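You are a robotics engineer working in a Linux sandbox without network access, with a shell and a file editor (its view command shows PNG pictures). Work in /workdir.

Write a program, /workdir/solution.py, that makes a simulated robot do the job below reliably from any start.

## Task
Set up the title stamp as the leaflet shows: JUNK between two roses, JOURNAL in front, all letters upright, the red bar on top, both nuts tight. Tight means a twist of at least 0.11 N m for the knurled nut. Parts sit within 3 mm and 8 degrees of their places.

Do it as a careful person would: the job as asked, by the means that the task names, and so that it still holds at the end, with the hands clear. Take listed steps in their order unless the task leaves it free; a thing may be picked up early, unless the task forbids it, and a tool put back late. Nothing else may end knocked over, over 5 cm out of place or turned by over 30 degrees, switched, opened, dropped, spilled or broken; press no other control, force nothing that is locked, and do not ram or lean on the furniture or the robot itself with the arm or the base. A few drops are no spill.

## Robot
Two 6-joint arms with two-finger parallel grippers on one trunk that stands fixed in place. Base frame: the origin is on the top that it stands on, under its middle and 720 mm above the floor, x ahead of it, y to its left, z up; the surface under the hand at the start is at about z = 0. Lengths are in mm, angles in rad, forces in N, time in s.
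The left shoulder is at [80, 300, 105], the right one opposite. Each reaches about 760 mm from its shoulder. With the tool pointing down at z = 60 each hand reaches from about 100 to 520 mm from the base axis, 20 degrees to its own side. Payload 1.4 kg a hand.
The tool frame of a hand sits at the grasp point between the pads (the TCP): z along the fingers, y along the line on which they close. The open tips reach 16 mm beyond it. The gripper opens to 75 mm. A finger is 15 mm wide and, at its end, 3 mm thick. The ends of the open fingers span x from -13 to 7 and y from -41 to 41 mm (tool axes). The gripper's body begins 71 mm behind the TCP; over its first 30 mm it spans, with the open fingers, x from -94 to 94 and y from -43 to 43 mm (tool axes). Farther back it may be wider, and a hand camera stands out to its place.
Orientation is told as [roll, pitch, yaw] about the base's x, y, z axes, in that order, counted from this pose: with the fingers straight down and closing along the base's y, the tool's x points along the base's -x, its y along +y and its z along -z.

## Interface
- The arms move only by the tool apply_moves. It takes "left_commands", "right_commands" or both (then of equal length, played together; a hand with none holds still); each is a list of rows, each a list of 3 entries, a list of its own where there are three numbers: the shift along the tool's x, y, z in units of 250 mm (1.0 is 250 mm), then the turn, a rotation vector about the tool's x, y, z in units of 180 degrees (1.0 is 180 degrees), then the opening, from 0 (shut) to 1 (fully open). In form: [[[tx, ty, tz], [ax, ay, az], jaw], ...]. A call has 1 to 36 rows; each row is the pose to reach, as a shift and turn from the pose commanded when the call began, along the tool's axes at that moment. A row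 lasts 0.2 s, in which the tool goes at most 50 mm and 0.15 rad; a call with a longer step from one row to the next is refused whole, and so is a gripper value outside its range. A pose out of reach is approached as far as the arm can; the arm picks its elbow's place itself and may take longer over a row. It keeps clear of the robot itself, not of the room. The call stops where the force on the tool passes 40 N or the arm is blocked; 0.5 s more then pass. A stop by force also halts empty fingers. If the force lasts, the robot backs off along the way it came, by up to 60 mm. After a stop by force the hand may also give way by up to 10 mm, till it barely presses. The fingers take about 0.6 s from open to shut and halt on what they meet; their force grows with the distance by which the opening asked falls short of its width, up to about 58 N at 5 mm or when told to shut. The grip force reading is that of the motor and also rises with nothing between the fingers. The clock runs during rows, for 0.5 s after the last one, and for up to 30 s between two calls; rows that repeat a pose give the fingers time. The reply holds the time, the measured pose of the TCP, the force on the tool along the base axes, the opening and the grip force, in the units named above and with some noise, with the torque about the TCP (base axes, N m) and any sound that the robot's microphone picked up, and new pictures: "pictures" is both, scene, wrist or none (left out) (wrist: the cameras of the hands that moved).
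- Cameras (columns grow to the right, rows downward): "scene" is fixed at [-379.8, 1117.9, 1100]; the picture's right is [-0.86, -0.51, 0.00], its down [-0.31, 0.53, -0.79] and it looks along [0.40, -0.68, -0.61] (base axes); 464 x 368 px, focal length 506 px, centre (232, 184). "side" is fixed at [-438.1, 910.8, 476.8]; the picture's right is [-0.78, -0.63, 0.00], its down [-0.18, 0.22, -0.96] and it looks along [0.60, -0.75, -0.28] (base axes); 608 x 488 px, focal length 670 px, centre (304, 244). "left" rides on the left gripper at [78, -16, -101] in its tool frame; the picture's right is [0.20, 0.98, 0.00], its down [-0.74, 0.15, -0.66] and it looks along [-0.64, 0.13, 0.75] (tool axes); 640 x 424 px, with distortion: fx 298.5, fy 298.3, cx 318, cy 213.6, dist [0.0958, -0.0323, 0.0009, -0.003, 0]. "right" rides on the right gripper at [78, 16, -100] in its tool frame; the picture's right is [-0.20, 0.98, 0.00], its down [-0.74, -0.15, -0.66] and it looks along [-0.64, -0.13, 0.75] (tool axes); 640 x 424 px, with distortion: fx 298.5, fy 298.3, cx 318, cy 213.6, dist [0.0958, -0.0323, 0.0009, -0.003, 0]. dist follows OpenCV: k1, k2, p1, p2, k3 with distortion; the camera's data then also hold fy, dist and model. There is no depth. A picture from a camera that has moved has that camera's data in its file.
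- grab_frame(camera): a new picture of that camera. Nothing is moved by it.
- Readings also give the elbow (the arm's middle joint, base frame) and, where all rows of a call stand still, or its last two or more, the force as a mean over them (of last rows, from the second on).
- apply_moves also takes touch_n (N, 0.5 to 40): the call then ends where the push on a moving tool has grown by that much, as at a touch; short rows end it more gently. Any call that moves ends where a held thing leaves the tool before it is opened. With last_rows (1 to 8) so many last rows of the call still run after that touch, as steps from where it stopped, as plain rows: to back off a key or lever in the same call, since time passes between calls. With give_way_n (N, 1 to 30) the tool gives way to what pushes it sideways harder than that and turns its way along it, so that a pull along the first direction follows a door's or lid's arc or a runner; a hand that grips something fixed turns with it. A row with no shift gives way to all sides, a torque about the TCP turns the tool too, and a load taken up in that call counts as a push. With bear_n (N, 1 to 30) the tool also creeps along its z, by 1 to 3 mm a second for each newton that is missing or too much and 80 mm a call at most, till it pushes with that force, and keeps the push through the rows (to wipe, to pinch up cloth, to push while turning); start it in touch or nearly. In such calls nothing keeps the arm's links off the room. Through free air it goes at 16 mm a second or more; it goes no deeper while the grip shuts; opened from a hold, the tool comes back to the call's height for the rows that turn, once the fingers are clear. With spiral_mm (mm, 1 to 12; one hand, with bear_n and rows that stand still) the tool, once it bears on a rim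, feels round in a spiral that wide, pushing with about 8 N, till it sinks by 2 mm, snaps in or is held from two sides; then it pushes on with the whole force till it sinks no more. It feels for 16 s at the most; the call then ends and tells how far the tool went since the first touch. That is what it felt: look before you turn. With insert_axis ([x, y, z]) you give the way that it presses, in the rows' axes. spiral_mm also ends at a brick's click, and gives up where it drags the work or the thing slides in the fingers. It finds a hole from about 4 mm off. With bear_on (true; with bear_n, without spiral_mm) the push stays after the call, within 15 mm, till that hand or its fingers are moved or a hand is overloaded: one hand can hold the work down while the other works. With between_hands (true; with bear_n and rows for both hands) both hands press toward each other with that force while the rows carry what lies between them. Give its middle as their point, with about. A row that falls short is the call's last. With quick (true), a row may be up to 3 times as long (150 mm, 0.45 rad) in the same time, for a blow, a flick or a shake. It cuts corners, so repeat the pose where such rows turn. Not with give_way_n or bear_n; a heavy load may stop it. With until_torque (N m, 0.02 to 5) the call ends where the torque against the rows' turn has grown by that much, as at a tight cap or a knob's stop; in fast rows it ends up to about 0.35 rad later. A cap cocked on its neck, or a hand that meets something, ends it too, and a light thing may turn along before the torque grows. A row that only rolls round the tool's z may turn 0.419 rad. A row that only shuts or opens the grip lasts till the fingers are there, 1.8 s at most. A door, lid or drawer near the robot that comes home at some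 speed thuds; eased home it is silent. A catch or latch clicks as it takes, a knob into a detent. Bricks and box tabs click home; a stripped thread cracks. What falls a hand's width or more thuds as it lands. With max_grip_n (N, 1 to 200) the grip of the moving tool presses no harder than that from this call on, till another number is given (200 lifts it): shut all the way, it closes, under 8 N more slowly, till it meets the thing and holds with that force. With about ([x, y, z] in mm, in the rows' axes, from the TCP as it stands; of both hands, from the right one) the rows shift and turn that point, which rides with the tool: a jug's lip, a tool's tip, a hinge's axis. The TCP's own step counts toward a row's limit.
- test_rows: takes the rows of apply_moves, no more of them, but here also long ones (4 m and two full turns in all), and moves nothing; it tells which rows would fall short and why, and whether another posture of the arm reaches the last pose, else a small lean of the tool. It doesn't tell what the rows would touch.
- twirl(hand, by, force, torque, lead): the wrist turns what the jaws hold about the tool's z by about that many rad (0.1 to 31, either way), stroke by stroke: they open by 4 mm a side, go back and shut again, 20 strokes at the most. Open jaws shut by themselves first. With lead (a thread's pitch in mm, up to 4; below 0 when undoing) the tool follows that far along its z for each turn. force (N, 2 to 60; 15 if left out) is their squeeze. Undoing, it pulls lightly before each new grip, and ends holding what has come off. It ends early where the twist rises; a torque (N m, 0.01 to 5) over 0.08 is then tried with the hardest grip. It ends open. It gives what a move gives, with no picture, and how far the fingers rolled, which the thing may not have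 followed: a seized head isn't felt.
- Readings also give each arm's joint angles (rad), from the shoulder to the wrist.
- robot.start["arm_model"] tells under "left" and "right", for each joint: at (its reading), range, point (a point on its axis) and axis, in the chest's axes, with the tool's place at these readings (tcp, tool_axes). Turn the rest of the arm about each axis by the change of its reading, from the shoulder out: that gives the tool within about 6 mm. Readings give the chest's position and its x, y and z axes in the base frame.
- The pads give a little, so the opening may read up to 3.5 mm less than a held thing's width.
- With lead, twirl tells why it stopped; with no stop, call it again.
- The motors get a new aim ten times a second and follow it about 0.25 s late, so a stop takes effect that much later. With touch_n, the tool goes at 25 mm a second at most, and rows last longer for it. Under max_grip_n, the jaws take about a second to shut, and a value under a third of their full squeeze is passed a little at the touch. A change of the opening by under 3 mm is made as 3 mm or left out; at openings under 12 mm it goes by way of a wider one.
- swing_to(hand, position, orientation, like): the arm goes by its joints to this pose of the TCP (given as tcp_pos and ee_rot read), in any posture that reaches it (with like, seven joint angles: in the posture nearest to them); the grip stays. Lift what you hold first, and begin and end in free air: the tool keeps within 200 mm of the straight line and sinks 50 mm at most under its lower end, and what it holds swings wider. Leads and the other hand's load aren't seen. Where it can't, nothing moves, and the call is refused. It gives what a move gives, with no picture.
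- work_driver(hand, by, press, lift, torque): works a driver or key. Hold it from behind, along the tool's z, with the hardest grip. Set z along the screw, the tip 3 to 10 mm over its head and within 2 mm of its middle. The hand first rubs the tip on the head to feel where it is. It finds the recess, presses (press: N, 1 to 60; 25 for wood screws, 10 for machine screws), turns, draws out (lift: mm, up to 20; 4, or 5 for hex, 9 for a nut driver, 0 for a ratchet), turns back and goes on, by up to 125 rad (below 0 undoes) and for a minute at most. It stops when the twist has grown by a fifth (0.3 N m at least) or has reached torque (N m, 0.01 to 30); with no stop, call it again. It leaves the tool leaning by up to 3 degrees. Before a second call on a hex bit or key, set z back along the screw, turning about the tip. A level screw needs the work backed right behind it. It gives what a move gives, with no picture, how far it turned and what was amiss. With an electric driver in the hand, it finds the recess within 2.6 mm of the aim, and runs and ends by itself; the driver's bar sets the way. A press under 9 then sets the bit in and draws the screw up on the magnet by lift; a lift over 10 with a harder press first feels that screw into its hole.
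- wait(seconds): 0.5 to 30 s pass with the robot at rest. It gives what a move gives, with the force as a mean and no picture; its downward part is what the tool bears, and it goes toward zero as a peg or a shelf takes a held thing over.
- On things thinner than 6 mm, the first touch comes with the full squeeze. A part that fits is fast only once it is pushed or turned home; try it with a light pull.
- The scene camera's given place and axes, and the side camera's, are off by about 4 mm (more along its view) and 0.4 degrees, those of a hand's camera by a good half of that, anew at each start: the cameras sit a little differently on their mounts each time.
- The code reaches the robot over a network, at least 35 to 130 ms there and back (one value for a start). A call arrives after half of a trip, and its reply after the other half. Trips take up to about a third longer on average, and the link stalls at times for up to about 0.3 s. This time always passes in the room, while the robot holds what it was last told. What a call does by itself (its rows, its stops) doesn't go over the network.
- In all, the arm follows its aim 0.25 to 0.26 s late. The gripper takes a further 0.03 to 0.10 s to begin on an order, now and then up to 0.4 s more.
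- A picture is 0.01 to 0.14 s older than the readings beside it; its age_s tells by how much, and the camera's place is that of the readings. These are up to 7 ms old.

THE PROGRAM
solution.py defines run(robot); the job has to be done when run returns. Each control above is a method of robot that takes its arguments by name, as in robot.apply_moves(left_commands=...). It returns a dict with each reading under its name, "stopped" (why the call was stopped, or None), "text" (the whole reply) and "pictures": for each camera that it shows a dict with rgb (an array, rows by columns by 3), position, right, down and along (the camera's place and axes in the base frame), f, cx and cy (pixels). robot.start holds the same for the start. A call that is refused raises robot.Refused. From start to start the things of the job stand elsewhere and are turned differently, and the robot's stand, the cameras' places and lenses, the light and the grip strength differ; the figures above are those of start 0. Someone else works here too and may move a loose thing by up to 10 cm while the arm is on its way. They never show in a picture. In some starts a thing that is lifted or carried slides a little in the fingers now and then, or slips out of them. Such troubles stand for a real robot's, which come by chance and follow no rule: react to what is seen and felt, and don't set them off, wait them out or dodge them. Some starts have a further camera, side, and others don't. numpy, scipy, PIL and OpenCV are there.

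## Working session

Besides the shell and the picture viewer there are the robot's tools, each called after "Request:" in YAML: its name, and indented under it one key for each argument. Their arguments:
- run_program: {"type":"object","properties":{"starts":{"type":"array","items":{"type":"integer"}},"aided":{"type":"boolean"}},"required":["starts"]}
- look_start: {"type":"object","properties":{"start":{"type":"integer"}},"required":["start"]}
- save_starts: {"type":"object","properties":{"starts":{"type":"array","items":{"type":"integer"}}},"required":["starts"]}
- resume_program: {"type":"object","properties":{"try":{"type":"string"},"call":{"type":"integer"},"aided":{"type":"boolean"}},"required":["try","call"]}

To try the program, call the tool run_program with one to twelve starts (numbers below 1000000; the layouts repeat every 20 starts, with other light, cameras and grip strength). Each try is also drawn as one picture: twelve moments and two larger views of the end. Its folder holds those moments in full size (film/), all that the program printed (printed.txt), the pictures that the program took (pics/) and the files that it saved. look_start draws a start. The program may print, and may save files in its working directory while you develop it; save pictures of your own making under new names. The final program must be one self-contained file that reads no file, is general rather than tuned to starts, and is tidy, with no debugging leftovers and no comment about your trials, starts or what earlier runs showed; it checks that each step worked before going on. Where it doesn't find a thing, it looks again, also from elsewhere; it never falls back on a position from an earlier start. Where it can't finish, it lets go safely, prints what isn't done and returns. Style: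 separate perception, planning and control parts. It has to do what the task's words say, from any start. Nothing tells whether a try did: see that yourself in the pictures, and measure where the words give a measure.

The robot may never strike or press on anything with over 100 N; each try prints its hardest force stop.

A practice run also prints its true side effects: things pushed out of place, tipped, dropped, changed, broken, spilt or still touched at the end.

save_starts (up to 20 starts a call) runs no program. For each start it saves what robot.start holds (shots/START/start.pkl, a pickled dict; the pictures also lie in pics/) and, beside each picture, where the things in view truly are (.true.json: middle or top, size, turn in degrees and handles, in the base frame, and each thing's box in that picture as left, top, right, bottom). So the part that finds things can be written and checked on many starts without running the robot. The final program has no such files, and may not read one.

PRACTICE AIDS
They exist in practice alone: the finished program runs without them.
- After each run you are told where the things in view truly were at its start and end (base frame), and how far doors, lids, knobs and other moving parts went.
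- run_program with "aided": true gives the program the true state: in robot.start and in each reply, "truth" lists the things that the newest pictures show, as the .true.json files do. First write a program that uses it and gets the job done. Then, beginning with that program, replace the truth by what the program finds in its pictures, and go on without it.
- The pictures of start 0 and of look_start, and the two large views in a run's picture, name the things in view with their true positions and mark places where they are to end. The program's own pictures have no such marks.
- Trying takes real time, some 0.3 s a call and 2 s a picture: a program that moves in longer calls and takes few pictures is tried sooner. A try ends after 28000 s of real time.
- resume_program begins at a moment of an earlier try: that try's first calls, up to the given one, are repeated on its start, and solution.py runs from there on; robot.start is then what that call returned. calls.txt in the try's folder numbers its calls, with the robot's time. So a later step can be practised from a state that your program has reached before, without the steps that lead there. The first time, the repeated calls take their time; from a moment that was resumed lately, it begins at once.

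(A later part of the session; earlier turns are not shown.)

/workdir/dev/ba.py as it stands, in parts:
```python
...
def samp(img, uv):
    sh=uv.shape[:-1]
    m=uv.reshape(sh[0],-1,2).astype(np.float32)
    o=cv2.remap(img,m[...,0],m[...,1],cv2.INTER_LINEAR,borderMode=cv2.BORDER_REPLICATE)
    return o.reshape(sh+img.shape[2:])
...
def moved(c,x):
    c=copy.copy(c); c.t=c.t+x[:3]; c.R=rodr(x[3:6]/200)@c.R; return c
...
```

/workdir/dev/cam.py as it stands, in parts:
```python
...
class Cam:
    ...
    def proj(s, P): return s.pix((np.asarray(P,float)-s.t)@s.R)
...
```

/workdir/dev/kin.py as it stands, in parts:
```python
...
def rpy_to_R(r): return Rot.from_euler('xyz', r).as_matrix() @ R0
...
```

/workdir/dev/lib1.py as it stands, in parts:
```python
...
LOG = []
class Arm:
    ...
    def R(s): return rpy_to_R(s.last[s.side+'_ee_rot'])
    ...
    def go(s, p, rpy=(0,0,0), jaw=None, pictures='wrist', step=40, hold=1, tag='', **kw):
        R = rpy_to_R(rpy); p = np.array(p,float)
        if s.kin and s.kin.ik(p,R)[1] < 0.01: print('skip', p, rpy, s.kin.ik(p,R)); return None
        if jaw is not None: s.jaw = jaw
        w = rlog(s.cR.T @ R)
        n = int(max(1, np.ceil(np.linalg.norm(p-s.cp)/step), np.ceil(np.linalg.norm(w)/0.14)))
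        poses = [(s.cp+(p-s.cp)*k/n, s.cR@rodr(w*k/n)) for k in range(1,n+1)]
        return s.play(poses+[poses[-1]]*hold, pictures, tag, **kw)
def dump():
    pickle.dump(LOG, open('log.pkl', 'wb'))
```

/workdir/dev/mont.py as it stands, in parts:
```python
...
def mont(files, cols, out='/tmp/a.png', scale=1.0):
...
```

View /tmp/a.png

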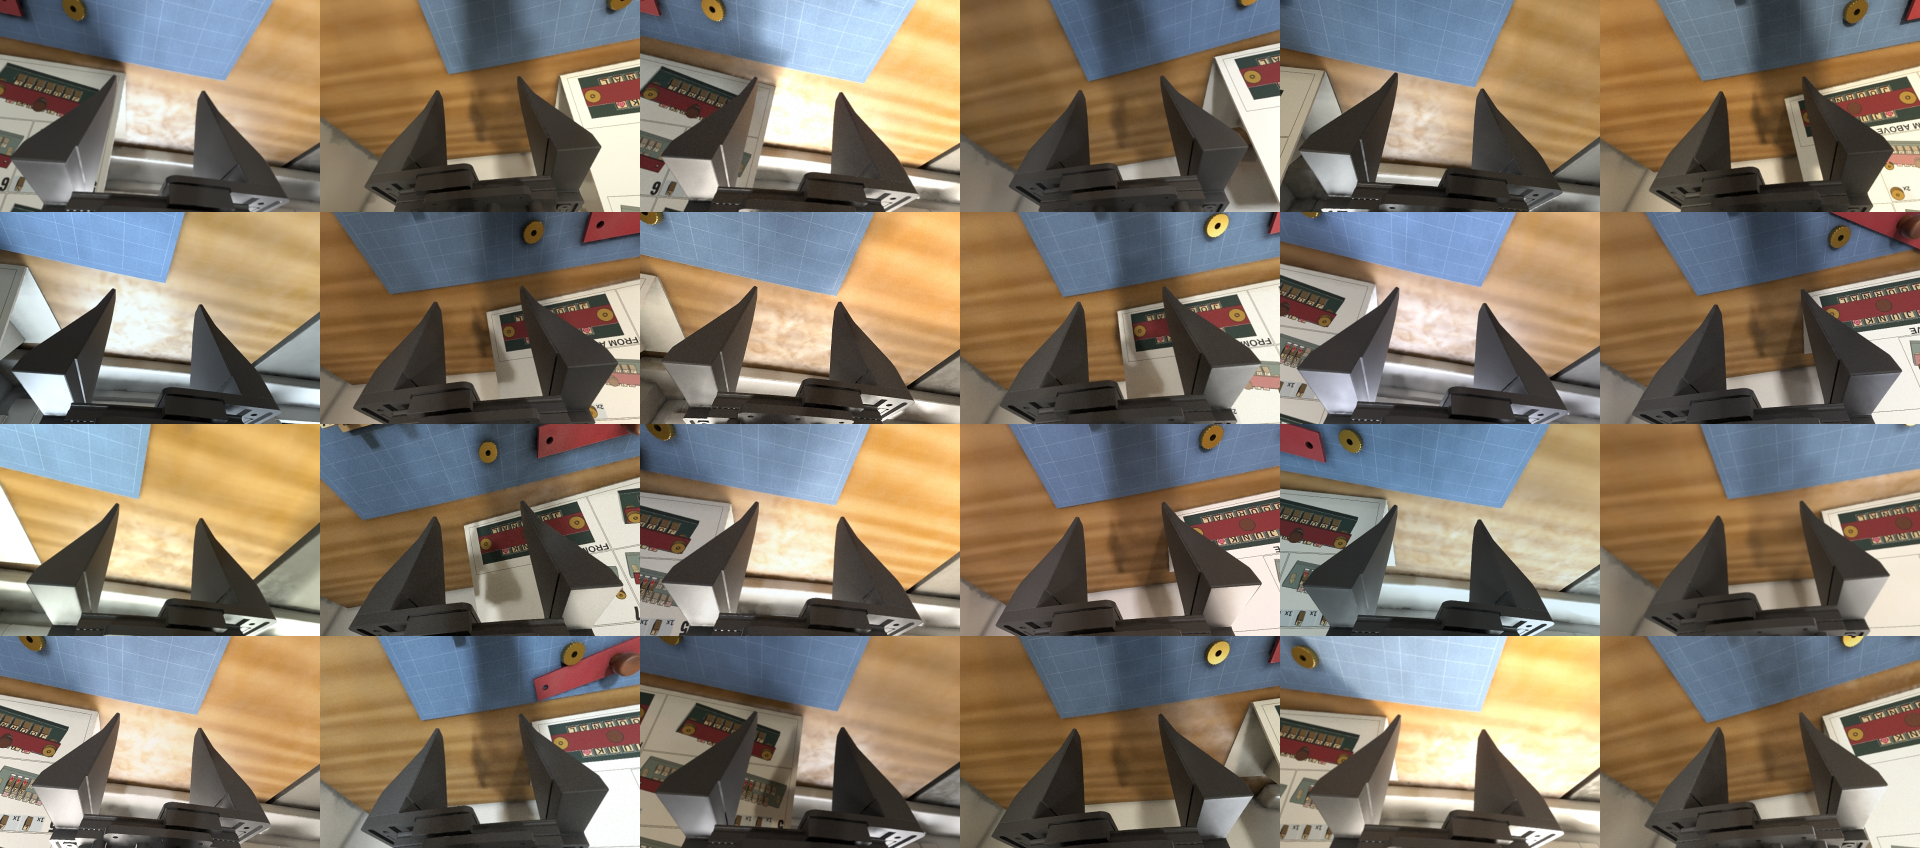

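```bash
cd /workdir; cat > /tmp/t.py <<'EOF'
import sys; sys.path.insert(0,'dev')
from ba import *
from scipy.sparse import lil_matrix
def toolcam(pic,side):
    c=Cam(pic); sg=1 if side=='left' else -1
    c.t=np.array([77.8,-15.9*sg,-100.95 if side=='left' else -99.95]); 
    c.R=Rot.from_matrix(np.array([[0.2028*sg,0.9792,0],[-0.7384,0.1529*sg,-0.6568],[-0.6432,0.1334*sg,0.754]]).T).as_matrix(); return c
obs=[]; mounts={'left':[],'right':[]}
for s in range(20):
    st=pickle.load(open(f'shots/{s}/start.pkl','rb'))
    for k,side in enumerate(('left','right')):
        obs.append((2*s+k,toolcam(st['pictures'][side],side),75.))
        c=Cam(st['pictures'][side]); R=rpy_to_R(st[side+'_ee_rot']); mounts[side].append(np.r_[R.T@(c.t-st[side+'_tcp_pos']),(R.T@c.R).T.ravel()])
for side in mounts: print(side,np.round(np.mean(mounts[side],0),4))
L=pickle.load(open('runs/004_start1/log.pkl','rb'))
for n in (13,15,16,85,84): obs.append((2,toolcam(L[n]['r']['pictures']['left'],'left'),L[n]['r']['left_width']))
# segments: z fixed, unknown x,y at the two ends
Z=np.array([[13,-10],[-17,-52],[10,-45.]])
V=np.array([[[7,2.5],[7,6]],[[7,8],[7,22]],[[-5,0],[-25,0.]]],float)
def pts(V,w):
    P=[];T=[];O=[]
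    for k in range(3):
        a=np.r_[V[k,0],Z[k,0]]; b=np.r_[V[k,1],Z[k,1]]
        for s in (-1,1):
            for t in np.linspace(0,1,10):
                p=(a+(b-a)*t+[0,w/2,0])*[1,s,1]; P.append(p); T.append((b-a)*[1,s,1]/np.linalg.norm(b-a)); O.append([0,s if k<2 else -s,0])
    return np.array(P),np.array(T),np.array(O)
def meas(c,V,w,r):
    P,T,O=pts(V,w); uv=c.proj(P); T=c.proj(P+T)-uv; T/=np.linalg.norm(T,axis=1)[:,None]; N=np.c_[-T[:,1],T[:,0]]
    N*=np.sign(((c.proj(P+O)-uv)*N).sum(1))[:,None]
    s=np.arange(-r-4,r+4.01,.25); a=np.arange(-2,2.1,1)
    g=uv[:,None,None]+s[None,:,None,None]*N[:,None,None]+a[None,None,:,None]*T[:,None,None]
    pr=samp((c.rgb/255.).astype(np.float32),g).mean(2).mean(2)
    sc=gaussian_filter1d(pr,3,axis=1,order=1)[:,16:-16]*4; s=s[16:-16]
    j=sc.argmax(1); good=(sc.max(1)>.02)&(j>0)&(j<len(s)-1)
    if w<35: good[40:]=False
    return np.nonzero(good)[0],(uv+s[j][:,None]*N)[good],N[good]
X=np.zeros((40,6))
for r in (16,12,8,4,3):
    ms=[meas(moved(c,X[k]),V,w,r) for k,c,w in obs]
    def f(x):
        VV=x[:12].reshape(3,2,2); XX=x[12:].reshape(40,6); Pw={w:pts(VV,w)[0] for w in {o[2] for o in obs}}
        return np.concatenate([((moved(c,XX[k]).proj(Pw[w][m[0]])-m[1])*m[2]).sum(1) for (k,c,w),m in zip(obs,ms)]+[(XX*[.15,.15,.15,.4,.4,.4]).ravel(),XX.mean(0)*30,(VV[2,:,1])*3])
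    o=least_squares(f,np.r_[V.ravel(),X.ravel()],loss='soft_l1',f_scale=max(.4,r/8),max_nfev=6)
    V=o.x[:12].reshape(3,2,2); X=o.x[12:].reshape(40,6)
    print(r,np.median(np.abs(o.fun)),np.round(V,2).tolist())
print(np.round(X.std(0),2), np.round(np.abs(X).max(0),2)); print(np.round(X[2:4],2))
ims=[]
for k,c,w in (obs[0],obs[3],obs[40],obs[42]):
    c=moved(c,X[k]); im=cv2.resize(c.rgb[120:360,60:540,::-1],None,fx=2,fy=2)
    for u in c.proj(pts(V,w)[0]): cv2.circle(im,tuple(np.round((u-[60,120]+.5)*2-.5).astype(int)),1,(0,255,0),-1)
    ims.append(im)
mont(ims,2)
EOF
time python3 /tmp/t.py
```

```text
left [  78.3266  -16.313  -100.9456    0.2028    0.9792    0.       -0.7388
    0.153    -0.6563   -0.6427    0.1331    0.7545]
right [ 7.83418e+01  1.64016e+01 -9.99539e+01 -2.03200e-01  9.79100e-01
  1.00000e-04 -7.38700e-01 -1.53300e-01 -6.56400e-01 -6.42700e-01
 -1.33500e-01  7.54400e-01]
16 0.4425799657405407 [[[9.02, 0.53], [8.58, 5.06]], [[8.73, 6.71], [8.33, 21.45]], [[-4.53, -0.75], [-40.92, -0.83]]]
12 0.26632737400160544 [[[8.26, 1.12], [8.56, 5.18]], [[8.76, 6.77], [8.59, 21.46]], [[-3.94, -1.42], [-49.39, 0.42]]]
8 0.24179744555783797 [[[8.22, 1.19], [8.53, 5.29]], [[8.89, 6.65], [8.66, 21.41]], [[-4.12, -1.37], [-50.14, 0.65]]]
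4 0.1915594867508294 [[[8.23, 1.21], [8.43, 5.32]], [[8.88, 6.6], [8.77, 21.28]], [[-4.32, -1.35], [-50.85, 0.83]]]
3 0.12810266776329704 [[[6.03, 3.09], [6.26, 7.14]], [[6.55, 9.2], [6.55, 23.78]], [[-9.59, -0.14], [-59.18, 2.69]]]
[2.06 1.28 2.75 0.52 0.51 0.53] [4.28 3.65 6.07 1.52 1.03 1.59]
[[ 0.39  0.91  0.67  0.56  0.38  1.59]
 [ 2.21 -0.82 -5.99  0.02  0.25 -0.22]]
real	0m26.280s
user	0m30.030s
sys	0m0.169s
```

View /tmp/a.png

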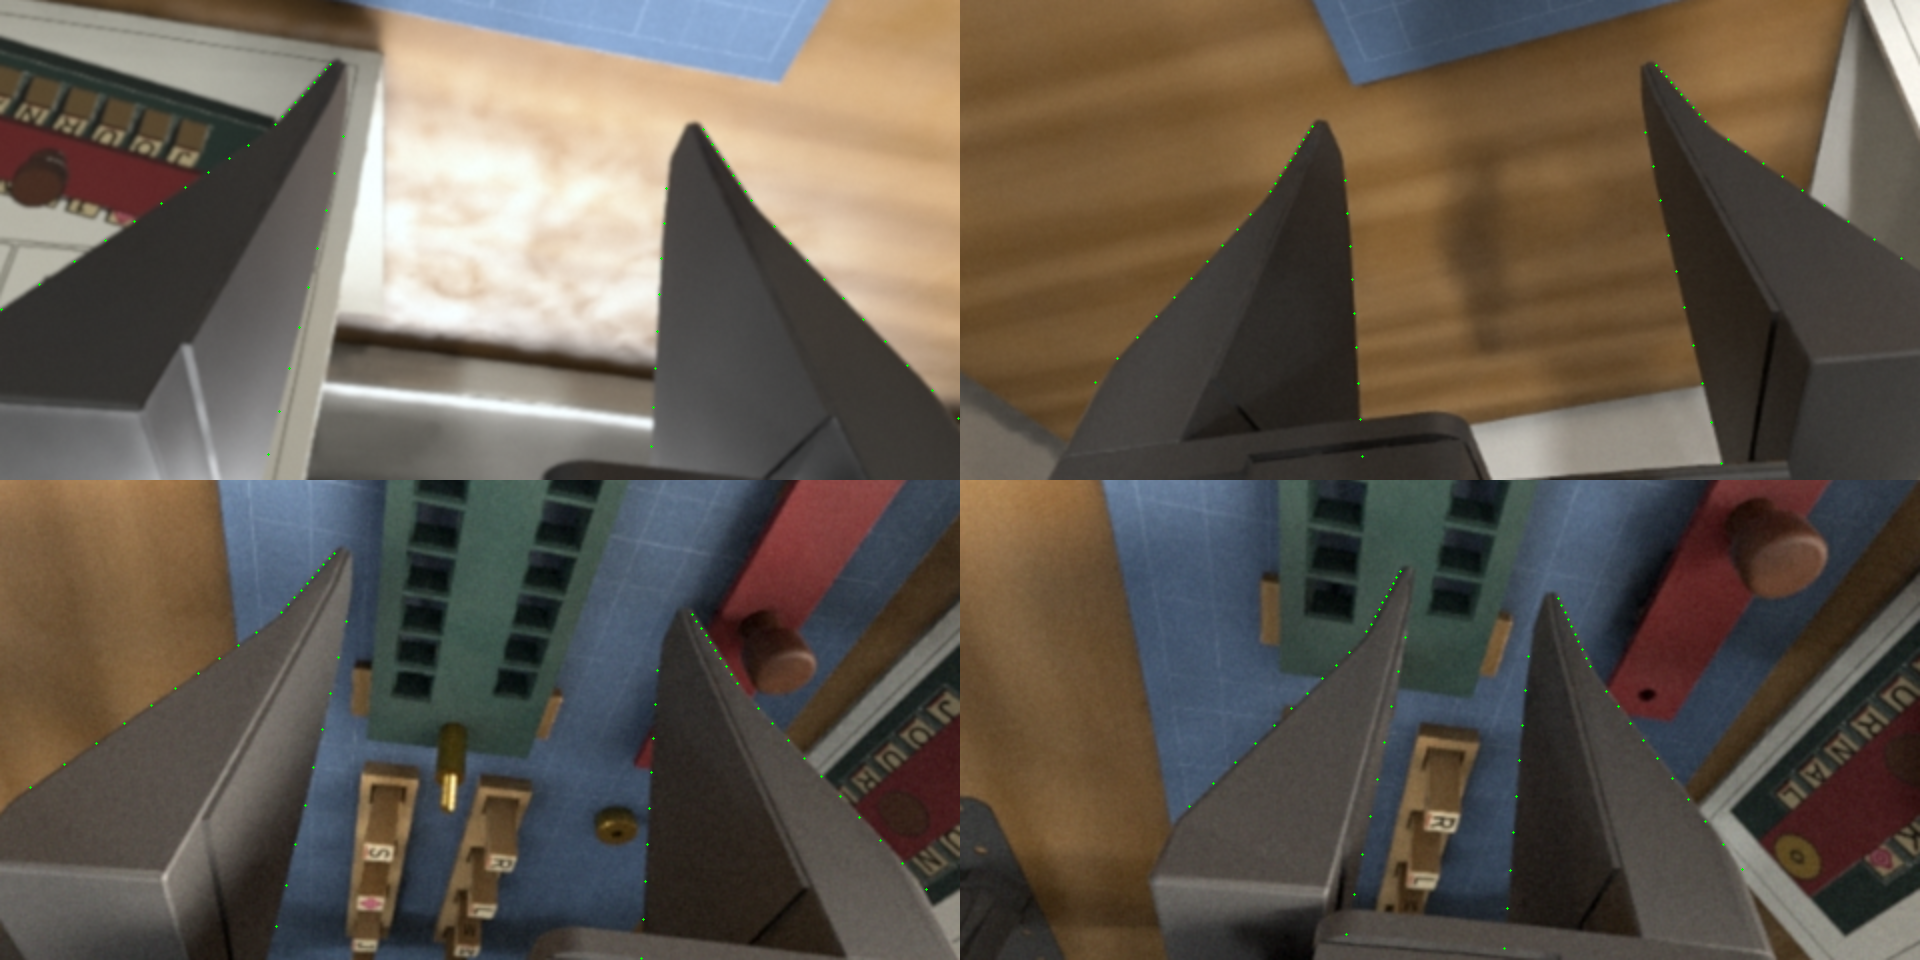

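```bash
cd /workdir; cat dev/kin.py dev/lib1.py > solution.py; cat >> solution.py <<'EOF'
def run(robot):
    A = {s: Arm(robot, s) for s in ('left', 'right')}
    LOG.append(dict(tag='start', r=robot.start))
    T = robot.start['truth']
    o = np.array([T[0]['centre'][0]-35, T[0]['centre'][1]-295, 0])
    h = np.pi/2
    try:
        for s, g in (('left', 1), ('right', -1)):
            A[s].go([240, 230*g, 140], (0,0,-g*h/2), tag='look')
        for s, g in (('left', 1), ('right', -1)):
            a = A[s]; b = np.array([60, 300*g, 0])
            d = o-b; r = np.linalg.norm(d); az = np.arctan2(d[1], d[0])
            a.go(b+d/r*min(r, 370)+[0,0,120], (0,0,az), jaw=0, tag='holder')
            a.go(o+[30, g*220, 110], (0,0,0), tag='rack')
            a.go(o+[5, g*240, 110], (0,0,-g*h), tag='rack2')
            a.go(o+[5, g*150, 110], (0,0,-g*h), tag='rack3')
            for y in (150, 0):
                d = o+[100, g*y, 0]-b; r = np.linalg.norm(d); az = np.arctan2(d[1], d[0])
                a.go(b+d/r*min(r-10, 380)+[0,0,115], (0,0,az/2), tag='bar')
            a.go([240, 300*g, 140], (0,0,0), tag='park', pictures='none')
    finally:
        dump()
EOF
```

```text
(no output)
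```

Request:
run_program:
  starts: [0,2,3,5,6,8,9,12,13,14,16,18]
  aided: true

```text
start 0: the program ran to its end; ended at 35 s after 16 calls; force stops 0; side effects: none; picture: runs/005_start0/film.png
truly, at the start (base frame, mm): rose stamp middle [310.0, 325.0, 27.0], turned -90.0 degrees; letter j stamp middle [250.0, 325.0, 27.0], turned -90.0 degrees; letter u stamp middle [250.0, -265.0, 27.0], turned 0.0 degrees; letter n stamp middle [250.0, 225.0, 27.0], turned 0.0 degrees; letter k stamp middle [310.0, -265.0, 27.0], turned -90.0 degrees; rose stamp middle [250.0, -165.0, 27.0], turned -180.0 degrees; letter j stamp middle [250.0, -215.0, 27.0], turned -90.0 degrees; letter o stamp middle [250.0, 275.0, 27.0], turned -90.0 degrees; letter u stamp middle [310.0, 175.0, 27.0], turned -180.0 degrees; letter r stamp middle [310.0, -115.0, 27.0], turned -90.0 degrees; letter n stamp middle [310.0, 275.0, 27.0], turned 0.0 degrees; letter a stamp middle [250.0, 175.0, 27.0], turned -90.0 degrees; letter l stamp middle [310.0, -165.0, 27.0], turned -90.0 degrees; pressure bar middle [385.0, 30.0, 31.0], turned -90.0 degrees; knurled nut middle [380.0, 186.0, 12.0], turned -90.0 degrees; knurled nut middle [380.0, -126.0, 12.0], turned -90.0 degrees
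truly, at the end (base frame, mm): rose stamp middle [310.0, 325.0, 27.0], turned -90.0 degrees; letter j stamp middle [250.0, 325.0, 27.0], turned -90.0 degrees; letter u stamp middle [250.0, -265.0, 27.0], turned 0.0 degrees; letter n stamp middle [250.0, 225.0, 27.0], turned 0.0 degrees; letter k stamp middle [310.0, -265.0, 27.0], turned -90.0 degrees; rose stamp middle [250.0, -165.0, 27.0], turned -180.0 degrees; letter j stamp middle [250.0, -215.0, 27.0], turned -90.0 degrees; letter o stamp middle [250.0, 275.0, 27.0], turned -90.0 degrees; letter u stamp middle [310.0, 175.0, 27.0], turned -180.0 degrees; letter r stamp middle [310.0, -115.0, 27.0], turned -90.0 degrees; letter n stamp middle [310.0, 275.0, 27.0], turned 0.0 degrees; letter a stamp middle [250.0, 175.0, 27.0], turned -90.0 degrees; letter l stamp middle [310.0, -165.0, 27.0], turned -90.0 degrees; pressure bar middle [385.0, 30.0, 31.0], turned -90.0 degrees; knurled nut middle [380.0, 186.0, 12.0], turned -90.0 degrees; knurled nut middle [380.0, -126.0, 12.0], turned -90.0 degrees
look t=2.0 left cmd [240. 230. 140.] [ 0.     0.    -0.785] -> err [ 0.8 -1.  -1. ] [-0.004  0.004  0.005] F [1.7, -0.4, 0.7] w 75.0 stop None []
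look t=3.9 right cmd [ 240. -230.  140.] [0.    0.    0.785] -> err [ 0.6  0.9 -0.6] [ 0.004  0.001 -0.003] F [-2.1, 0.5, -2.5] w 75.0 stop None []
holder t=5.9 left cmd [275.  30. 120.] [ 0.     0.    -0.898] -> err [ 0.4 -0.3 -0.2] [-0.007 -0.003 -0.006] F [-2.7, 2.3, -1.8] w 0.0 stop None []
rack t=8.1 left cmd [305. 250. 110.] [-0.  0.  0.] -> err [ 1.4  1.9 -1.3] [ 0.002  0.005 -0.002] F [-0.5, -0.1, -1.0] w 0.0 stop None []
rack2 t=11.3 left cmd [280. 270. 110.] [ 0.     0.    -1.571] -> err [ 0.6 -0.7 -0.5] [ 0.    -0.003  0.002] F [2.2, -0.9, 0.6] w 0.0 stop None []
rack3 t=12.6 left cmd [280. 180. 110.] [ 0.     0.    -1.571] -> err [-1.2  0.8 -0.4] [-0.002  0.    -0.009] F [-2.4, 1.5, -1.3] w 0.0 stop None []
bar t=15.4 left cmd [365.7 183.6 115. ] [ 0.     0.    -0.182] -> err [-0.2 -0.2 -0.7] [-0.001 -0.005 -0.01 ] F [-1.9, 0.7, -0.6] w 0.0 stop None []
bar t=17.0 left cmd [348.5  52.7 115. ] [ 0.     0.    -0.354] -> err [0.6 1.5 0.5] [-0.003 -0.003 -0.004] F [-2.6, 2.3, -1.2] w 0.0 stop None []
park t=19.1 left cmd [240. 300. 140.] [-0.  0.  0.] -> err [ 3.2  0.2 -0.2] [0.002 0.    0.005] F [2.3, 0.3, 1.4] w 0.0 stop None []
holder t=21.3 right cmd [262.  10. 120.] [0.    0.    0.993] -> err [-0.6  0.1  0.6] [0.004 0.    0.002] F [-1.7, -3.7, -1.5] w 0.0 stop None []
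rack t=23.7 right cmd [ 305. -190.  110.] [-0.  0.  0.] -> err [ 0.5  0.2 -0.6] [-0.003 -0.     0.002] F [2.4, 1.3, 1.0] w 0.0 stop None []
rack2 t=26.9 right cmd [ 280. -210.  110.] [0.    0.    1.571] -> err [1.1 0.6 0. ] [-0.001 -0.003 -0.005] F [1.7, 0.9, 0.9] w 0.0 stop None []
rack3 t=28.2 right cmd [ 280. -120.  110.] [0.    0.    1.571] -> err [-0.8  0.3 -0.9] [ 0.    -0.003  0.003] F [-1.1, -1.7, -0.2] w 0.0 stop None []
bar t=31.0 right cmd [ 366.3 -125.   115. ] [0.   0.   0.26] -> err [ 0.1 -0.6 -1.5] [-0.001 -0.002  0.003] F [-3.7, -1.7, -1.9] w 0.0 stop None []
bar t=32.4 right cmd [322.4 -25.1 115. ] [0.    0.    0.404] -> err [ 0.7 -1.8 -0.6] [ 0.003 -0.003  0.003] F [-3.2, -3.0, -0.9] w 0.0 stop None []
park t=34.7 right cmd [ 240. -300.  140.] [-0.  0.  0.] -> err [ 2.8  0.7 -1. ] [-0.003 -0.002 -0.004] F [0.0, -0.7, 0.3] w 0.0 stop None []

start 2: the program ran to its end; ended at 34 s after 16 calls; force stops 0; side effects: none; picture: runs/005_start2/film.png
truly, at the start (base frame, mm): rose stamp middle [310.0, 275.0, 27.0], turned -90.0 degrees; letter j stamp middle [250.0, 275.0, 27.0], turned -90.0 degrees; letter u stamp middle [250.0, -315.0, 27.0], turned 0.0 degrees; letter n stamp middle [250.0, 175.0, 27.0], turned 0.0 degrees; letter k stamp middle [310.0, -315.0, 27.0], turned -90.0 degrees; rose stamp middle [250.0, -215.0, 27.0], turned -180.0 degrees; letter j stamp middle [250.0, -265.0, 27.0], turned -90.0 degrees; letter o stamp middle [250.0, 225.0, 27.0], turned -90.0 degrees; letter u stamp middle [310.0, 125.0, 27.0], turned -180.0 degrees; letter r stamp middle [310.0, -165.0, 27.0], turned -90.0 degrees; letter n stamp middle [310.0, 225.0, 27.0], turned 0.0 degrees; letter a stamp middle [250.0, 125.0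, 27.0], turned -90.0 degrees; letter l stamp middle [310.0, -215.0, 27.0], turned -90.0 degrees; pressure bar middle [385.0, -20.0, 31.0], turned -90.0 degrees; knurled nut middle [372.0, 118.0, 12.0], turned -57.0 degrees; knurled nut middle [380.0, -176.0, 12.0], turned -90.0 degrees
truly, at the end (base frame, mm): rose stamp middle [310.0, 275.0, 27.0], turned -90.0 degrees; letter j stamp middle [250.0, 275.0, 27.0], turned -90.0 degrees; letter u stamp middle [250.0, -315.0, 27.0], turned 0.0 degrees; letter n stamp middle [250.0, 175.0, 27.0], turned 0.0 degrees; letter k stamp middle [310.0, -315.0, 27.0], turned -90.0 degrees; rose stamp middle [250.0, -215.0, 27.0], turned -180.0 degrees; letter j stamp middle [250.0, -265.0, 27.0], turned -90.0 degrees; letter o stamp middle [250.0, 225.0, 27.0], turned -90.0 degrees; letter u stamp middle [310.0, 125.0, 27.0], turned -180.0 degrees; letter r stamp middle [310.0, -165.0, 27.0], turned -90.0 degrees; letter n stamp middle [310.0, 225.0, 27.0], turned 0.0 degrees; letter a stamp middle [250.0, 125.0, 27.0], turned -90.0 degrees; letter l stamp middle [310.0, -215.0, 27.0], turned -90.0 degrees; pressure bar middle [385.0, -20.0, 31.0], turned -90.0 degrees; knurled nut middle [372.0, 118.0, 12.0], turned -57.0 degrees; knurled nut middle [380.0, -176.0, 12.0], turned -90.0 degrees
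look t=2.0 left cmd [240. 230. 140.] [ 0.     0.    -0.785] -> err [-0.7 -1.2 -0.7] [-0.001  0.002  0.01 ] F [0.8, -0.7, 0.4] w 74.9 stop None []
look t=3.9 right cmd [ 240. -230.  140.] [0.    0.    0.785] -> err [ 0.7 -0.5 -0.5] [ 0.004  0.001 -0.005] F [1.7, 1.1, 0.0] w 74.9 stop None []
holder t=5.9 left cmd [266.3  -7.1 120. ] [ 0.     0.    -0.979] -> err [ 0.5 -0.3 -1. ] [-0.005  0.002 -0.004] F [-1.5, 2.6, -1.2] w 0.0 stop None []
rack t=8.1 left cmd [305. 200. 110.] [-0.  0. -0.] -> err [-1.1  0.3  0. ] [ 0.005  0.007 -0.012] F [2.9, -0.2, -0.1] w 0.0 stop None []
rack2 t=11.2 left cmd [280. 220. 110.] [ 0.     0.    -1.571] -> err [ 0.2 -1.  -0.1] [0.002 0.004 0.009] F [0.7, -1.4, 1.3] w 0.0 stop None []
rack3 t=12.6 left cmd [280. 130. 110.] [ 0.     0.    -1.571] -> err [-0.9 -0.1 -0.5] [-0.005 -0.002 -0.003] F [-1.5, 1.2, -1.9] w 0.0 stop None []
bar t=15.4 left cmd [366.2 134.7 115. ] [ 0.     0.    -0.247] -> err [-0.1 -0.5  0.6] [-0.001 -0.005 -0.006] F [-3.1, 1.6, -1.9] w 0.0 stop None []
bar t=16.8 left cmd [326.6  29.2 115. ] [ 0.     0.    -0.397] -> err [-1.8 -2.5  2.1] [-0.004 -0.005 -0.003] F [-1.8, 1.8, -0.5] w 0.0 stop None []
park t=19.1 left cmd [240. 300. 140.] [-0.  0.  0.] -> err [-0.4 -1.2 -0.8] [0.004 0.    0.004] F [1.1, -0.9, -0.1] w 0.0 stop None []
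holder t=21.1 right cmd [275. -20. 120.] [0.    0.    0.916] -> err [-2.3  1.2 -0.9] [ 0.004 -0.     0.004] F [-2.1, -2.4, -1.5] w 0.0 stop None []
rack t=23.2 right cmd [ 305. -240.  110.] [0. 0. 0.] -> err [-0.1  2.2 -1.3] [-0.005  0.003  0.004] F [2.6, 0.5, 0.2] w 0.0 stop None []
rack2 t=26.4 right cmd [ 280. -260.  110.] [0.    0.    1.571] -> err [ 0.5  0.2 -0.1] [-0.    -0.003 -0.009] F [2.6, -0.4, 1.1] w 0.0 stop None []
rack3 t=27.8 right cmd [ 280. -170.  110.] [0.    0.    1.571] -> err [-0.2 -1.1  0.8] [-0.     0.002  0.005] F [-1.4, -0.5, -0.7] w 0.0 stop None []
bar t=30.6 right cmd [ 365.8 -173.8  115. ] [0.    0.    0.196] -> err [ 1.3 -0.4  0. ] [ 0.001 -0.005  0.007] F [-2.7, -2.1, -0.5] w 0.0 stop None []
bar t=32.1 right cmd [344.  -47.5 115. ] [0.    0.    0.363] -> err [-0.9 -0.7 -0.5] [0.002 0.001 0.002] F [2.3, 1.9, 0.4] w 0.0 stop None []
park t=34.3 right cmd [ 240. -300.  140.] [ 0.  0. -0.] -> err [ 0.3  0.8 -0.8] [-0.007 -0.002 -0.003] F [0.9, 0.2, 0.1] w 0.0 stop None []

start 3: the program ran to its end; ended at 35 s after 16 calls; force stops 0; side effects: none; picture: runs/005_start3/film.png
truly, at the start (base frame, mm): rose stamp middle [310.0, 225.0, 27.0], turned -90.0 degrees; letter j stamp middle [250.0, 225.0, 27.0], turned -90.0 degrees; letter u stamp middle [250.0, -365.0, 27.0], turned 0.0 degrees; letter n stamp middle [250.0, 125.0, 27.0], turned 0.0 degrees; letter k stamp middle [310.0, -365.0, 27.0], turned -90.0 degrees; rose stamp middle [250.0, -265.0, 27.0], turned -180.0 degrees; letter j stamp middle [250.0, -315.0, 27.0], turned -90.0 degrees; letter o stamp middle [250.0, 175.0, 27.0], turned -90.0 degrees; letter u stamp middle [310.0, 75.0, 27.0], turned -180.0 degrees; letter r stamp middle [310.0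, -215.0, 27.0], turned -90.0 degrees; letter n stamp middle [310.0, 175.0, 27.0], turned 0.0 degrees; letter a stamp middle [250.0, 75.0, 27.0], turned -90.0 degrees; letter l stamp middle [310.0, -265.0, 27.0], turned -90.0 degrees; pressure bar middle [385.0, -70.0, 31.0], turned -90.0 degrees; knurled nut middle [380.0, 86.0, 12.0], turned -90.0 degrees; knurled nut middle [380.0, -226.0, 12.0], turned -90.0 degrees
truly, at the end (base frame, mm): rose stamp middle [310.0, 225.0, 27.0], turned -90.0 degrees; letter j stamp middle [250.0, 225.0, 27.0], turned -90.0 degrees; letter u stamp middle [250.0, -365.0, 27.0], turned 0.0 degrees; letter n stamp middle [250.0, 125.0, 27.0], turned 0.0 degrees; letter k stamp middle [310.0, -365.0, 27.0], turned -90.0 degrees; rose stamp middle [250.0, -265.0, 27.0], turned -180.0 degrees; letter j stamp middle [250.0, -315.0, 27.0], turned -90.0 degrees; letter o stamp middle [250.0, 175.0, 27.0], turned -90.0 degrees; letter u stamp middle [310.0, 75.0, 27.0], turned -180.0 degrees; letter r stamp middle [310.0, -215.0, 27.0], turned -90.0 degrees; letter n stamp middle [310.0, 175.0, 27.0], turned 0.0 degrees; letter a stamp middle [250.0, 75.0, 27.0], turned -90.0 degrees; letter l stamp middle [310.0, -265.0, 27.0], turned -90.0 degrees; pressure bar middle [385.0, -70.0, 31.0], turned -90.0 degrees; knurled nut middle [380.0, 86.0, 12.0], turned -90.0 degrees; knurled nut middle [380.0, -226.0, 12.0], turned -90.0 degrees
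look t=2.0 left cmd [240. 230. 140.] [ 0.     0.    -0.785] -> err [ 1.4  0.4 -1. ] [-0.006 -0.001  0.003] F [2.1, -1.6, 0.5] w 75.1 stop None []
look t=4.0 right cmd [ 240. -230.  140.] [0.    0.    0.785] -> err [ 1.2  2.4 -1.8] [ 0.004  0.001 -0.001] F [2.4, 1.2, 1.2] w 75.1 stop None []
holder t=6.2 left cmd [245.9 -19.9 120. ] [ 0.     0.    -1.044] -> err [0.  4.6 0.8] [ 0.009  0.008 -0.002] F [-3.3, 4.3, -0.9] w 0.0 stop None []
rack t=8.6 left cmd [305. 150. 110.] [-0.  0. -0.] -> err [-1.1  1.   2. ] [ 0.005  0.007 -0.002] F [2.5, -1.2, 0.3] w 0.0 stop None []
rack2 t=11.8 left cmd [280. 170. 110.] [ 0.     0.    -1.571] -> err [-0.4  1.1 -0.3] [0.004 0.002 0.004] F [1.1, 0.0, 0.8] w 0.0 stop None []
rack3 t=13.1 left cmd [280.  80. 110.] [ 0.     0.    -1.571] -> err [-1.2 -1.7  1.4] [-0.005 -0.003 -0.005] F [-1.8, 2.7, -0.8] w 0.0 stop None []
bar t=15.9 left cmd [366.8  85.7 115. ] [ 0.     0.    -0.305] -> err [ 0.4 -0.8  0.9] [-0.001 -0.003 -0.004] F [-2.8, 1.0, -1.6] w 0.0 stop None []
bar t=17.3 left cmd [306.3  10.7 115. ] [ 0.     0.    -0.433] -> err [ 0.7 -0.4  1.4] [-0.007 -0.002 -0.005] F [-1.4, 2.7, -2.6] w 0.0 stop None []
park t=19.7 left cmd [240. 300. 140.] [-0.  0. -0.] -> err [ 1.8  1.8 -1.7] [ 0.002 -0.005  0.002] F [1.8, 0.0, 0.3] w 0.0 stop None []
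holder t=21.5 right cmd [275. -70. 120.] [0.    0.    0.819] -> err [-1.3  0.9  0. ] [ 0.002 -0.005  0.005] F [-2.7, -2.8, -2.1] w 0.0 stop None []
rack t=23.5 right cmd [ 305. -290.  110.] [-0.  0. -0.] -> err [1.3 0.  1.4] [-0.005  0.    -0.007] F [1.2, 0.2, 0.1] w 0.0 stop None []
rack2 t=26.7 right cmd [ 280. -310.  110.] [0.    0.    1.571] -> err [0.6 0.1 0.4] [-0.002 -0.005 -0.004] F [2.2, -0.5, 0.9] w 0.0 stop None []
rack3 t=28.1 right cmd [ 280. -220.  110.] [0.    0.    1.571] -> err [-0.8 -1.6  2.2] [-0.     0.003  0.002] F [-1.5, -0.4, -0.4] w 0.0 stop None []
bar t=31.1 right cmd [ 365.3 -222.5  115. ] [0.    0.    0.124] -> err [-0.2  0.2  0.7] [ 0.001 -0.005  0.009] F [-3.3, 0.4, -1.1] w 0.0 stop None []
bar t=32.7 right cmd [366.9 -75.9 115. ] [0.    0.    0.315] -> err [0.4 1.4 0.5] [ 0.004 -0.002  0.004] F [-4.7, -2.6, -2.4] w 0.0 stop None []
park t=34.9 right cmd [ 240. -300.  140.] [-0.  0. -0.] -> err [0.1 1.8 2. ] [-0.004 -0.007 -0.004] F [2.3, -0.5, 1.0] w 0.0 stop None []

start 5: the program ran to its end; ended at 35 s after 16 calls; force stops 0; side effects: none; picture: runs/005_start5/film.png
truly, at the start (base frame, mm): rose stamp middle [310.0, 275.0, 27.0], turned -90.0 degrees; letter j stamp middle [250.0, 275.0, 27.0], turned -90.0 degrees; letter u stamp middle [250.0, -315.0, 27.0], turned 0.0 degrees; letter n stamp middle [250.0, 175.0, 27.0], turned 0.0 degrees; letter k stamp middle [310.0, -315.0, 27.0], turned -90.0 degrees; rose stamp middle [250.0, -215.0, 27.0], turned -180.0 degrees; letter j stamp middle [250.0, -265.0, 27.0], turned -90.0 degrees; letter o stamp middle [250.0, 225.0, 27.0], turned -90.0 degrees; letter u stamp middle [310.0, 125.0, 27.0], turned -180.0 degrees; letter r stamp middle [310.0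, -165.0, 27.0], turned -90.0 degrees; letter n stamp middle [310.0, 225.0, 27.0], turned 0.0 degrees; letter a stamp middle [250.0, 125.0, 27.0], turned -90.0 degrees; letter l stamp middle [310.0, -215.0, 27.0], turned -90.0 degrees; pressure bar middle [399.0, -112.0, 23.0], turned 60.0 degrees; knurled nut middle [383.0, 126.0, 12.0], turned -176.0 degrees; knurled nut middle [396.0, -187.0, 12.0], turned -179.0 degrees
truly, at the end (base frame, mm): rose stamp middle [310.0, 275.0, 27.0], turned -90.0 degrees; letter j stamp middle [250.0, 275.0, 27.0], turned -90.0 degrees; letter u stamp middle [250.0, -315.0, 27.0], turned 0.0 degrees; letter n stamp middle [250.0, 175.0, 27.0], turned 0.0 degrees; letter k stamp middle [310.0, -315.0, 27.0], turned -90.0 degrees; rose stamp middle [250.0, -215.0, 27.0], turned -180.0 degrees; letter j stamp middle [250.0, -265.0, 27.0], turned -90.0 degrees; letter o stamp middle [250.0, 225.0, 27.0], turned -90.0 degrees; letter u stamp middle [310.0, 125.0, 27.0], turned -180.0 degrees; letter r stamp middle [310.0, -165.0, 27.0], turned -90.0 degrees; letter n stamp middle [310.0, 225.0, 27.0], turned 0.0 degrees; letter a stamp middle [250.0, 125.0, 27.0], turned -90.0 degrees; letter l stamp middle [310.0, -215.0, 27.0], turned -90.0 degrees; pressure bar middle [399.0, -112.0, 23.0], turned 60.0 degrees; knurled nut middle [383.0, 126.0, 12.0], turned -176.0 degrees; knurled nut middle [396.0, -187.0, 12.0], turned -179.0 degrees
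look t=2.0 left cmd [240. 230. 140.] [ 0.     0.    -0.785] -> err [-0.4 -0.2 -0.8] [-0.004 -0.     0.003] F [1.1, -0.6, 1.7] w 75.1 stop None []
look t=4.0 right cmd [ 240. -230.  140.] [0.    0.    0.785] -> err [ 1.   0.6 -0.3] [ 0.008 -0.002 -0.005] F [1.4, 0.6, 0.9] w 75.1 stop None []
holder t=6.0 left cmd [266.3  -7.1 120. ] [ 0.     0.    -0.979] -> err [ 1.6 -0.1  0.8] [-0.009 -0.003 -0.005] F [-2.2, 3.0, -1.0] w 0.0 stop None []
rack t=8.4 left cmd [305. 200. 110.] [ 0.  0. -0.] -> err [-0.5 -0.3 -0.1] [ 0.003  0.002 -0.001] F [-1.2, 1.9, -0.9] w 0.0 stop None []
rack2 t=11.6 left cmd [280. 220. 110.] [ 0.     0.    -1.571] -> err [ 0.8 -0.5  0.3] [-0.002 -0.     0.007] F [1.7, -1.1, 0.9] w 0.0 stop None []
rack3 t=13.0 left cmd [280. 130. 110.] [ 0.     0.    -1.571] -> err [ 0.  -2.   1.3] [-0.005  0.    -0.001] F [-1.7, 1.9, -1.0] w 0.0 stop None []
bar t=15.8 left cmd [366.2 134.7 115. ] [ 0.     0.    -0.247] -> err [1.6 0.2 1.5] [-0.003 -0.004 -0.008] F [-3.5, 1.4, -1.2] w 0.0 stop None []
bar t=17.2 left cmd [326.6  29.2 115. ] [ 0.     0.    -0.397] -> err [ 0.5 -0.5  0.7] [-0.003 -0.002 -0.005] F [-2.4, 2.2, -0.4] w 0.0 stop None []
park t=19.6 left cmd [240. 300. 140.] [0. 0. 0.] -> err [ 2.5 -0.3  0.5] [0.005 0.    0.004] F [1.8, -0.4, 0.7] w 0.0 stop None []
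holder t=21.6 right cmd [275. -20. 120.] [0.    0.    0.916] -> err [-0.4 -0.8 -0.2] [ 0.006 -0.001 -0.002] F [-2.2, -1.6, -0.3] w 0.0 stop None []
rack t=23.8 right cmd [ 305. -240.  110.] [-0.  0.  0.] -> err [0.4 0.1 0.3] [-0.002  0.003  0.   ] F [0.7, 0.1, 0.3] w 0.0 stop None []
rack2 t=27.0 right cmd [ 280. -260.  110.] [0.    0.    1.571] -> err [0.2 0.1 0.4] [-0.    -0.003 -0.011] F [0.5, -0.5, -0.2] w 0.0 stop None []
rack3 t=28.4 right cmd [ 280. -170.  110.] [0.    0.    1.571] -> err [-0.8 -0.6 -0.2] [0.001 0.006 0.005] F [-1.3, -1.1, -0.6] w 0.0 stop None []
bar t=31.3 right cmd [ 365.8 -173.8  115. ] [0.    0.    0.196] -> err [ 0.6  0.4 -0.1] [ 0.003 -0.005  0.006] F [-2.5, -0.3, -1.6] w 0.0 stop None []
bar t=32.9 right cmd [344.  -47.5 115. ] [0.    0.    0.363] -> err [-0.7  1.2 -0.5] [ 0.003 -0.001  0.004] F [-3.0, -2.2, -1.6] w 0.0 stop None []
park t=35.1 right cmd [ 240. -300.  140.] [-0.  0.  0.] -> err [ 0.4 -0.1 -0.1] [-0.004  0.    -0.007] F [1.2, 0.0, 0.9] w 0.0 stop None []

start 6: the program ran to its end; ended at 34 s after 16 calls; force stops 0; side effects: none; picture: runs/005_start6/film.png
truly, at the start (base frame, mm): rose stamp middle [310.0, 175.0, 27.0], turned -90.0 degrees; letter j stamp middle [250.0, 175.0, 27.0], turned -90.0 degrees; letter u stamp middle [250.0, -415.0, 27.0], turned 0.0 degrees; letter n stamp middle [250.0, 75.0, 27.0], turned 0.0 degrees; letter k stamp middle [310.0, -415.0, 27.0], turned -90.0 degrees; rose stamp middle [250.0, -315.0, 27.0], turned -180.0 degrees; letter j stamp middle [250.0, -365.0, 27.0], turned -90.0 degrees; letter o stamp middle [250.0, 125.0, 27.0], turned -90.0 degrees; letter u stamp middle [310.0, 25.0, 27.0], turned -180.0 degrees; letter r stamp middle [310.0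, -265.0, 27.0], turned -90.0 degrees; letter n stamp middle [310.0, 125.0, 27.0], turned 0.0 degrees; letter a stamp middle [250.0, 25.0, 27.0], turned -90.0 degrees; letter l stamp middle [310.0, -315.0, 27.0], turned -90.0 degrees; pressure bar middle [385.0, -120.0, 31.0], turned -90.0 degrees; knurled nut middle [360.0, 19.0, 12.0], turned -15.0 degrees; knurled nut middle [380.0, -276.0, 12.0], turned -90.0 degrees
truly, at the end (base frame, mm): rose stamp middle [310.0, 175.0, 27.0], turned -90.0 degrees; letter j stamp middle [250.0, 175.0, 27.0], turned -90.0 degrees; letter u stamp middle [250.0, -415.0, 27.0], turned 0.0 degrees; letter n stamp middle [250.0, 75.0, 27.0], turned 0.0 degrees; letter k stamp middle [310.0, -415.0, 27.0], turned -90.0 degrees; rose stamp middle [250.0, -315.0, 27.0], turned -180.0 degrees; letter j stamp middle [250.0, -365.0, 27.0], turned -90.0 degrees; letter o stamp middle [250.0, 125.0, 27.0], turned -90.0 degrees; letter u stamp middle [310.0, 25.0, 27.0], turned -180.0 degrees; letter r stamp middle [310.0, -265.0, 27.0], turned -90.0 degrees; letter n stamp middle [310.0, 125.0, 27.0], turned 0.0 degrees; letter a stamp middle [250.0, 25.0, 27.0], turned -90.0 degrees; letter l stamp middle [310.0, -315.0, 27.0], turned -90.0 degrees; pressure bar middle [385.0, -120.0, 31.0], turned -90.0 degrees; knurled nut middle [360.0, 19.0, 12.0], turned -15.0 degrees; knurled nut middle [380.0, -276.0, 12.0], turned -90.0 degrees
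look t=2.0 left cmd [240. 230. 140.] [ 0.     0.    -0.785] -> err [-0.5 -0.8 -1.9] [ 0.001 -0.001  0.008] F [2.0, 0.0, 1.0] w 75.1 stop None []
look t=4.0 right cmd [ 240. -230.  140.] [0.    0.    0.785] -> err [-1.4  1.7  0.5] [ 0.006  0.001 -0.005] F [1.8, 1.5, 1.3] w 75.1 stop None []
holder t=6.2 left cmd [228.6 -29.4 120. ] [ 0.     0.    -1.098] -> err [-0.3 -1.9  0.6] [-0.003  0.001 -0.003] F [-1.6, 4.2, -0.4] w 0.0 stop None []
rack t=8.6 left cmd [305. 100. 110.] [ 0.  0. -0.] -> err [-1.6  0.9  0.6] [ 0.002  0.002 -0.005] F [2.5, -2.2, 0.5] w 0.0 stop None []
rack2 t=11.8 left cmd [280. 120. 110.] [ 0.     0.    -1.571] -> err [-1.   0.7 -0.5] [0.005 0.003 0.007] F [-0.3, 0.9, -0.9] w 0.0 stop None []
rack3 t=13.2 left cmd [280.  30. 110.] [ 0.     0.    -1.571] -> err [0.9 0.5 2.7] [-0.002 -0.002 -0.003] F [-1.1, 2.1, -0.7] w 0.0 stop None []
bar t=15.8 left cmd [348.5  52.7 115. ] [ 0.     0.    -0.354] -> err [1.1 0.4 1.2] [-0.001 -0.004 -0.004] F [-3.5, 1.6, -1.7] w 0.0 stop None []
bar t=17.2 left cmd [288.  -4. 115.] [ 0.     0.    -0.464] -> err [-3.4 -0.5 -0.6] [ 0.002  0.004 -0.007] F [0.1, 0.0, -0.9] w 0.0 stop None []
park t=19.7 left cmd [240. 300. 140.] [0. 0. 0.] -> err [-0.5 -2.6  1.8] [ 0.005  0.    -0.   ] F [2.1, 0.4, 0.6] w 0.0 stop None []
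holder t=21.1 right cmd [ 275. -120.  120.] [0.    0.    0.697] -> err [-2.6 -2.7 -1.7] [0.001 0.006 0.01 ] F [-2.5, -2.3, -1.4] w 0.0 stop None []
rack t=23.1 right cmd [ 305. -340.  110.] [-0.  0.  0.] -> err [ 0.5 -0.2  3.6] [-0.004  0.002 -0.007] F [-2.3, -0.4, -1.3] w 0.0 stop None []
rack2 t=26.2 right cmd [ 280. -360.  110.] [0.    0.    1.571] -> err [1.3 0.1 0.2] [-0.    -0.005 -0.006] F [1.0, 0.3, -0.1] w 0.0 stop None []
rack3 t=27.6 right cmd [ 280. -270.  110.] [0.    0.    1.571] -> err [1.2 0.3 0.7] [0.005 0.    0.005] F [-2.2, -0.7, -1.4] w 0.0 stop None []
bar t=30.6 right cmd [ 365.  -270.9  115. ] [0.    0.    0.047] -> err [0.1 1.5 0.1] [ 0.    -0.003  0.005] F [-3.3, 0.0, -1.5] w 0.0 stop None []
bar t=32.2 right cmd [ 366.3 -125.   115. ] [0.   0.   0.26] -> err [ 1.6 -0.9  0.7] [ 0.004 -0.001  0.003] F [-2.5, -1.5, -1.8] w 0.0 stop None []
park t=34.2 right cmd [ 240. -300.  140.] [-0.  0. -0.] -> err [0.5 1.9 0.2] [-0.002 -0.002 -0.005] F [0.6, -1.1, 0.4] w 0.0 stop None []

start 8: the program ran to its end; ended at 35 s after 16 calls; force stops 0; side effects: none; picture: runs/005_start8/film.png
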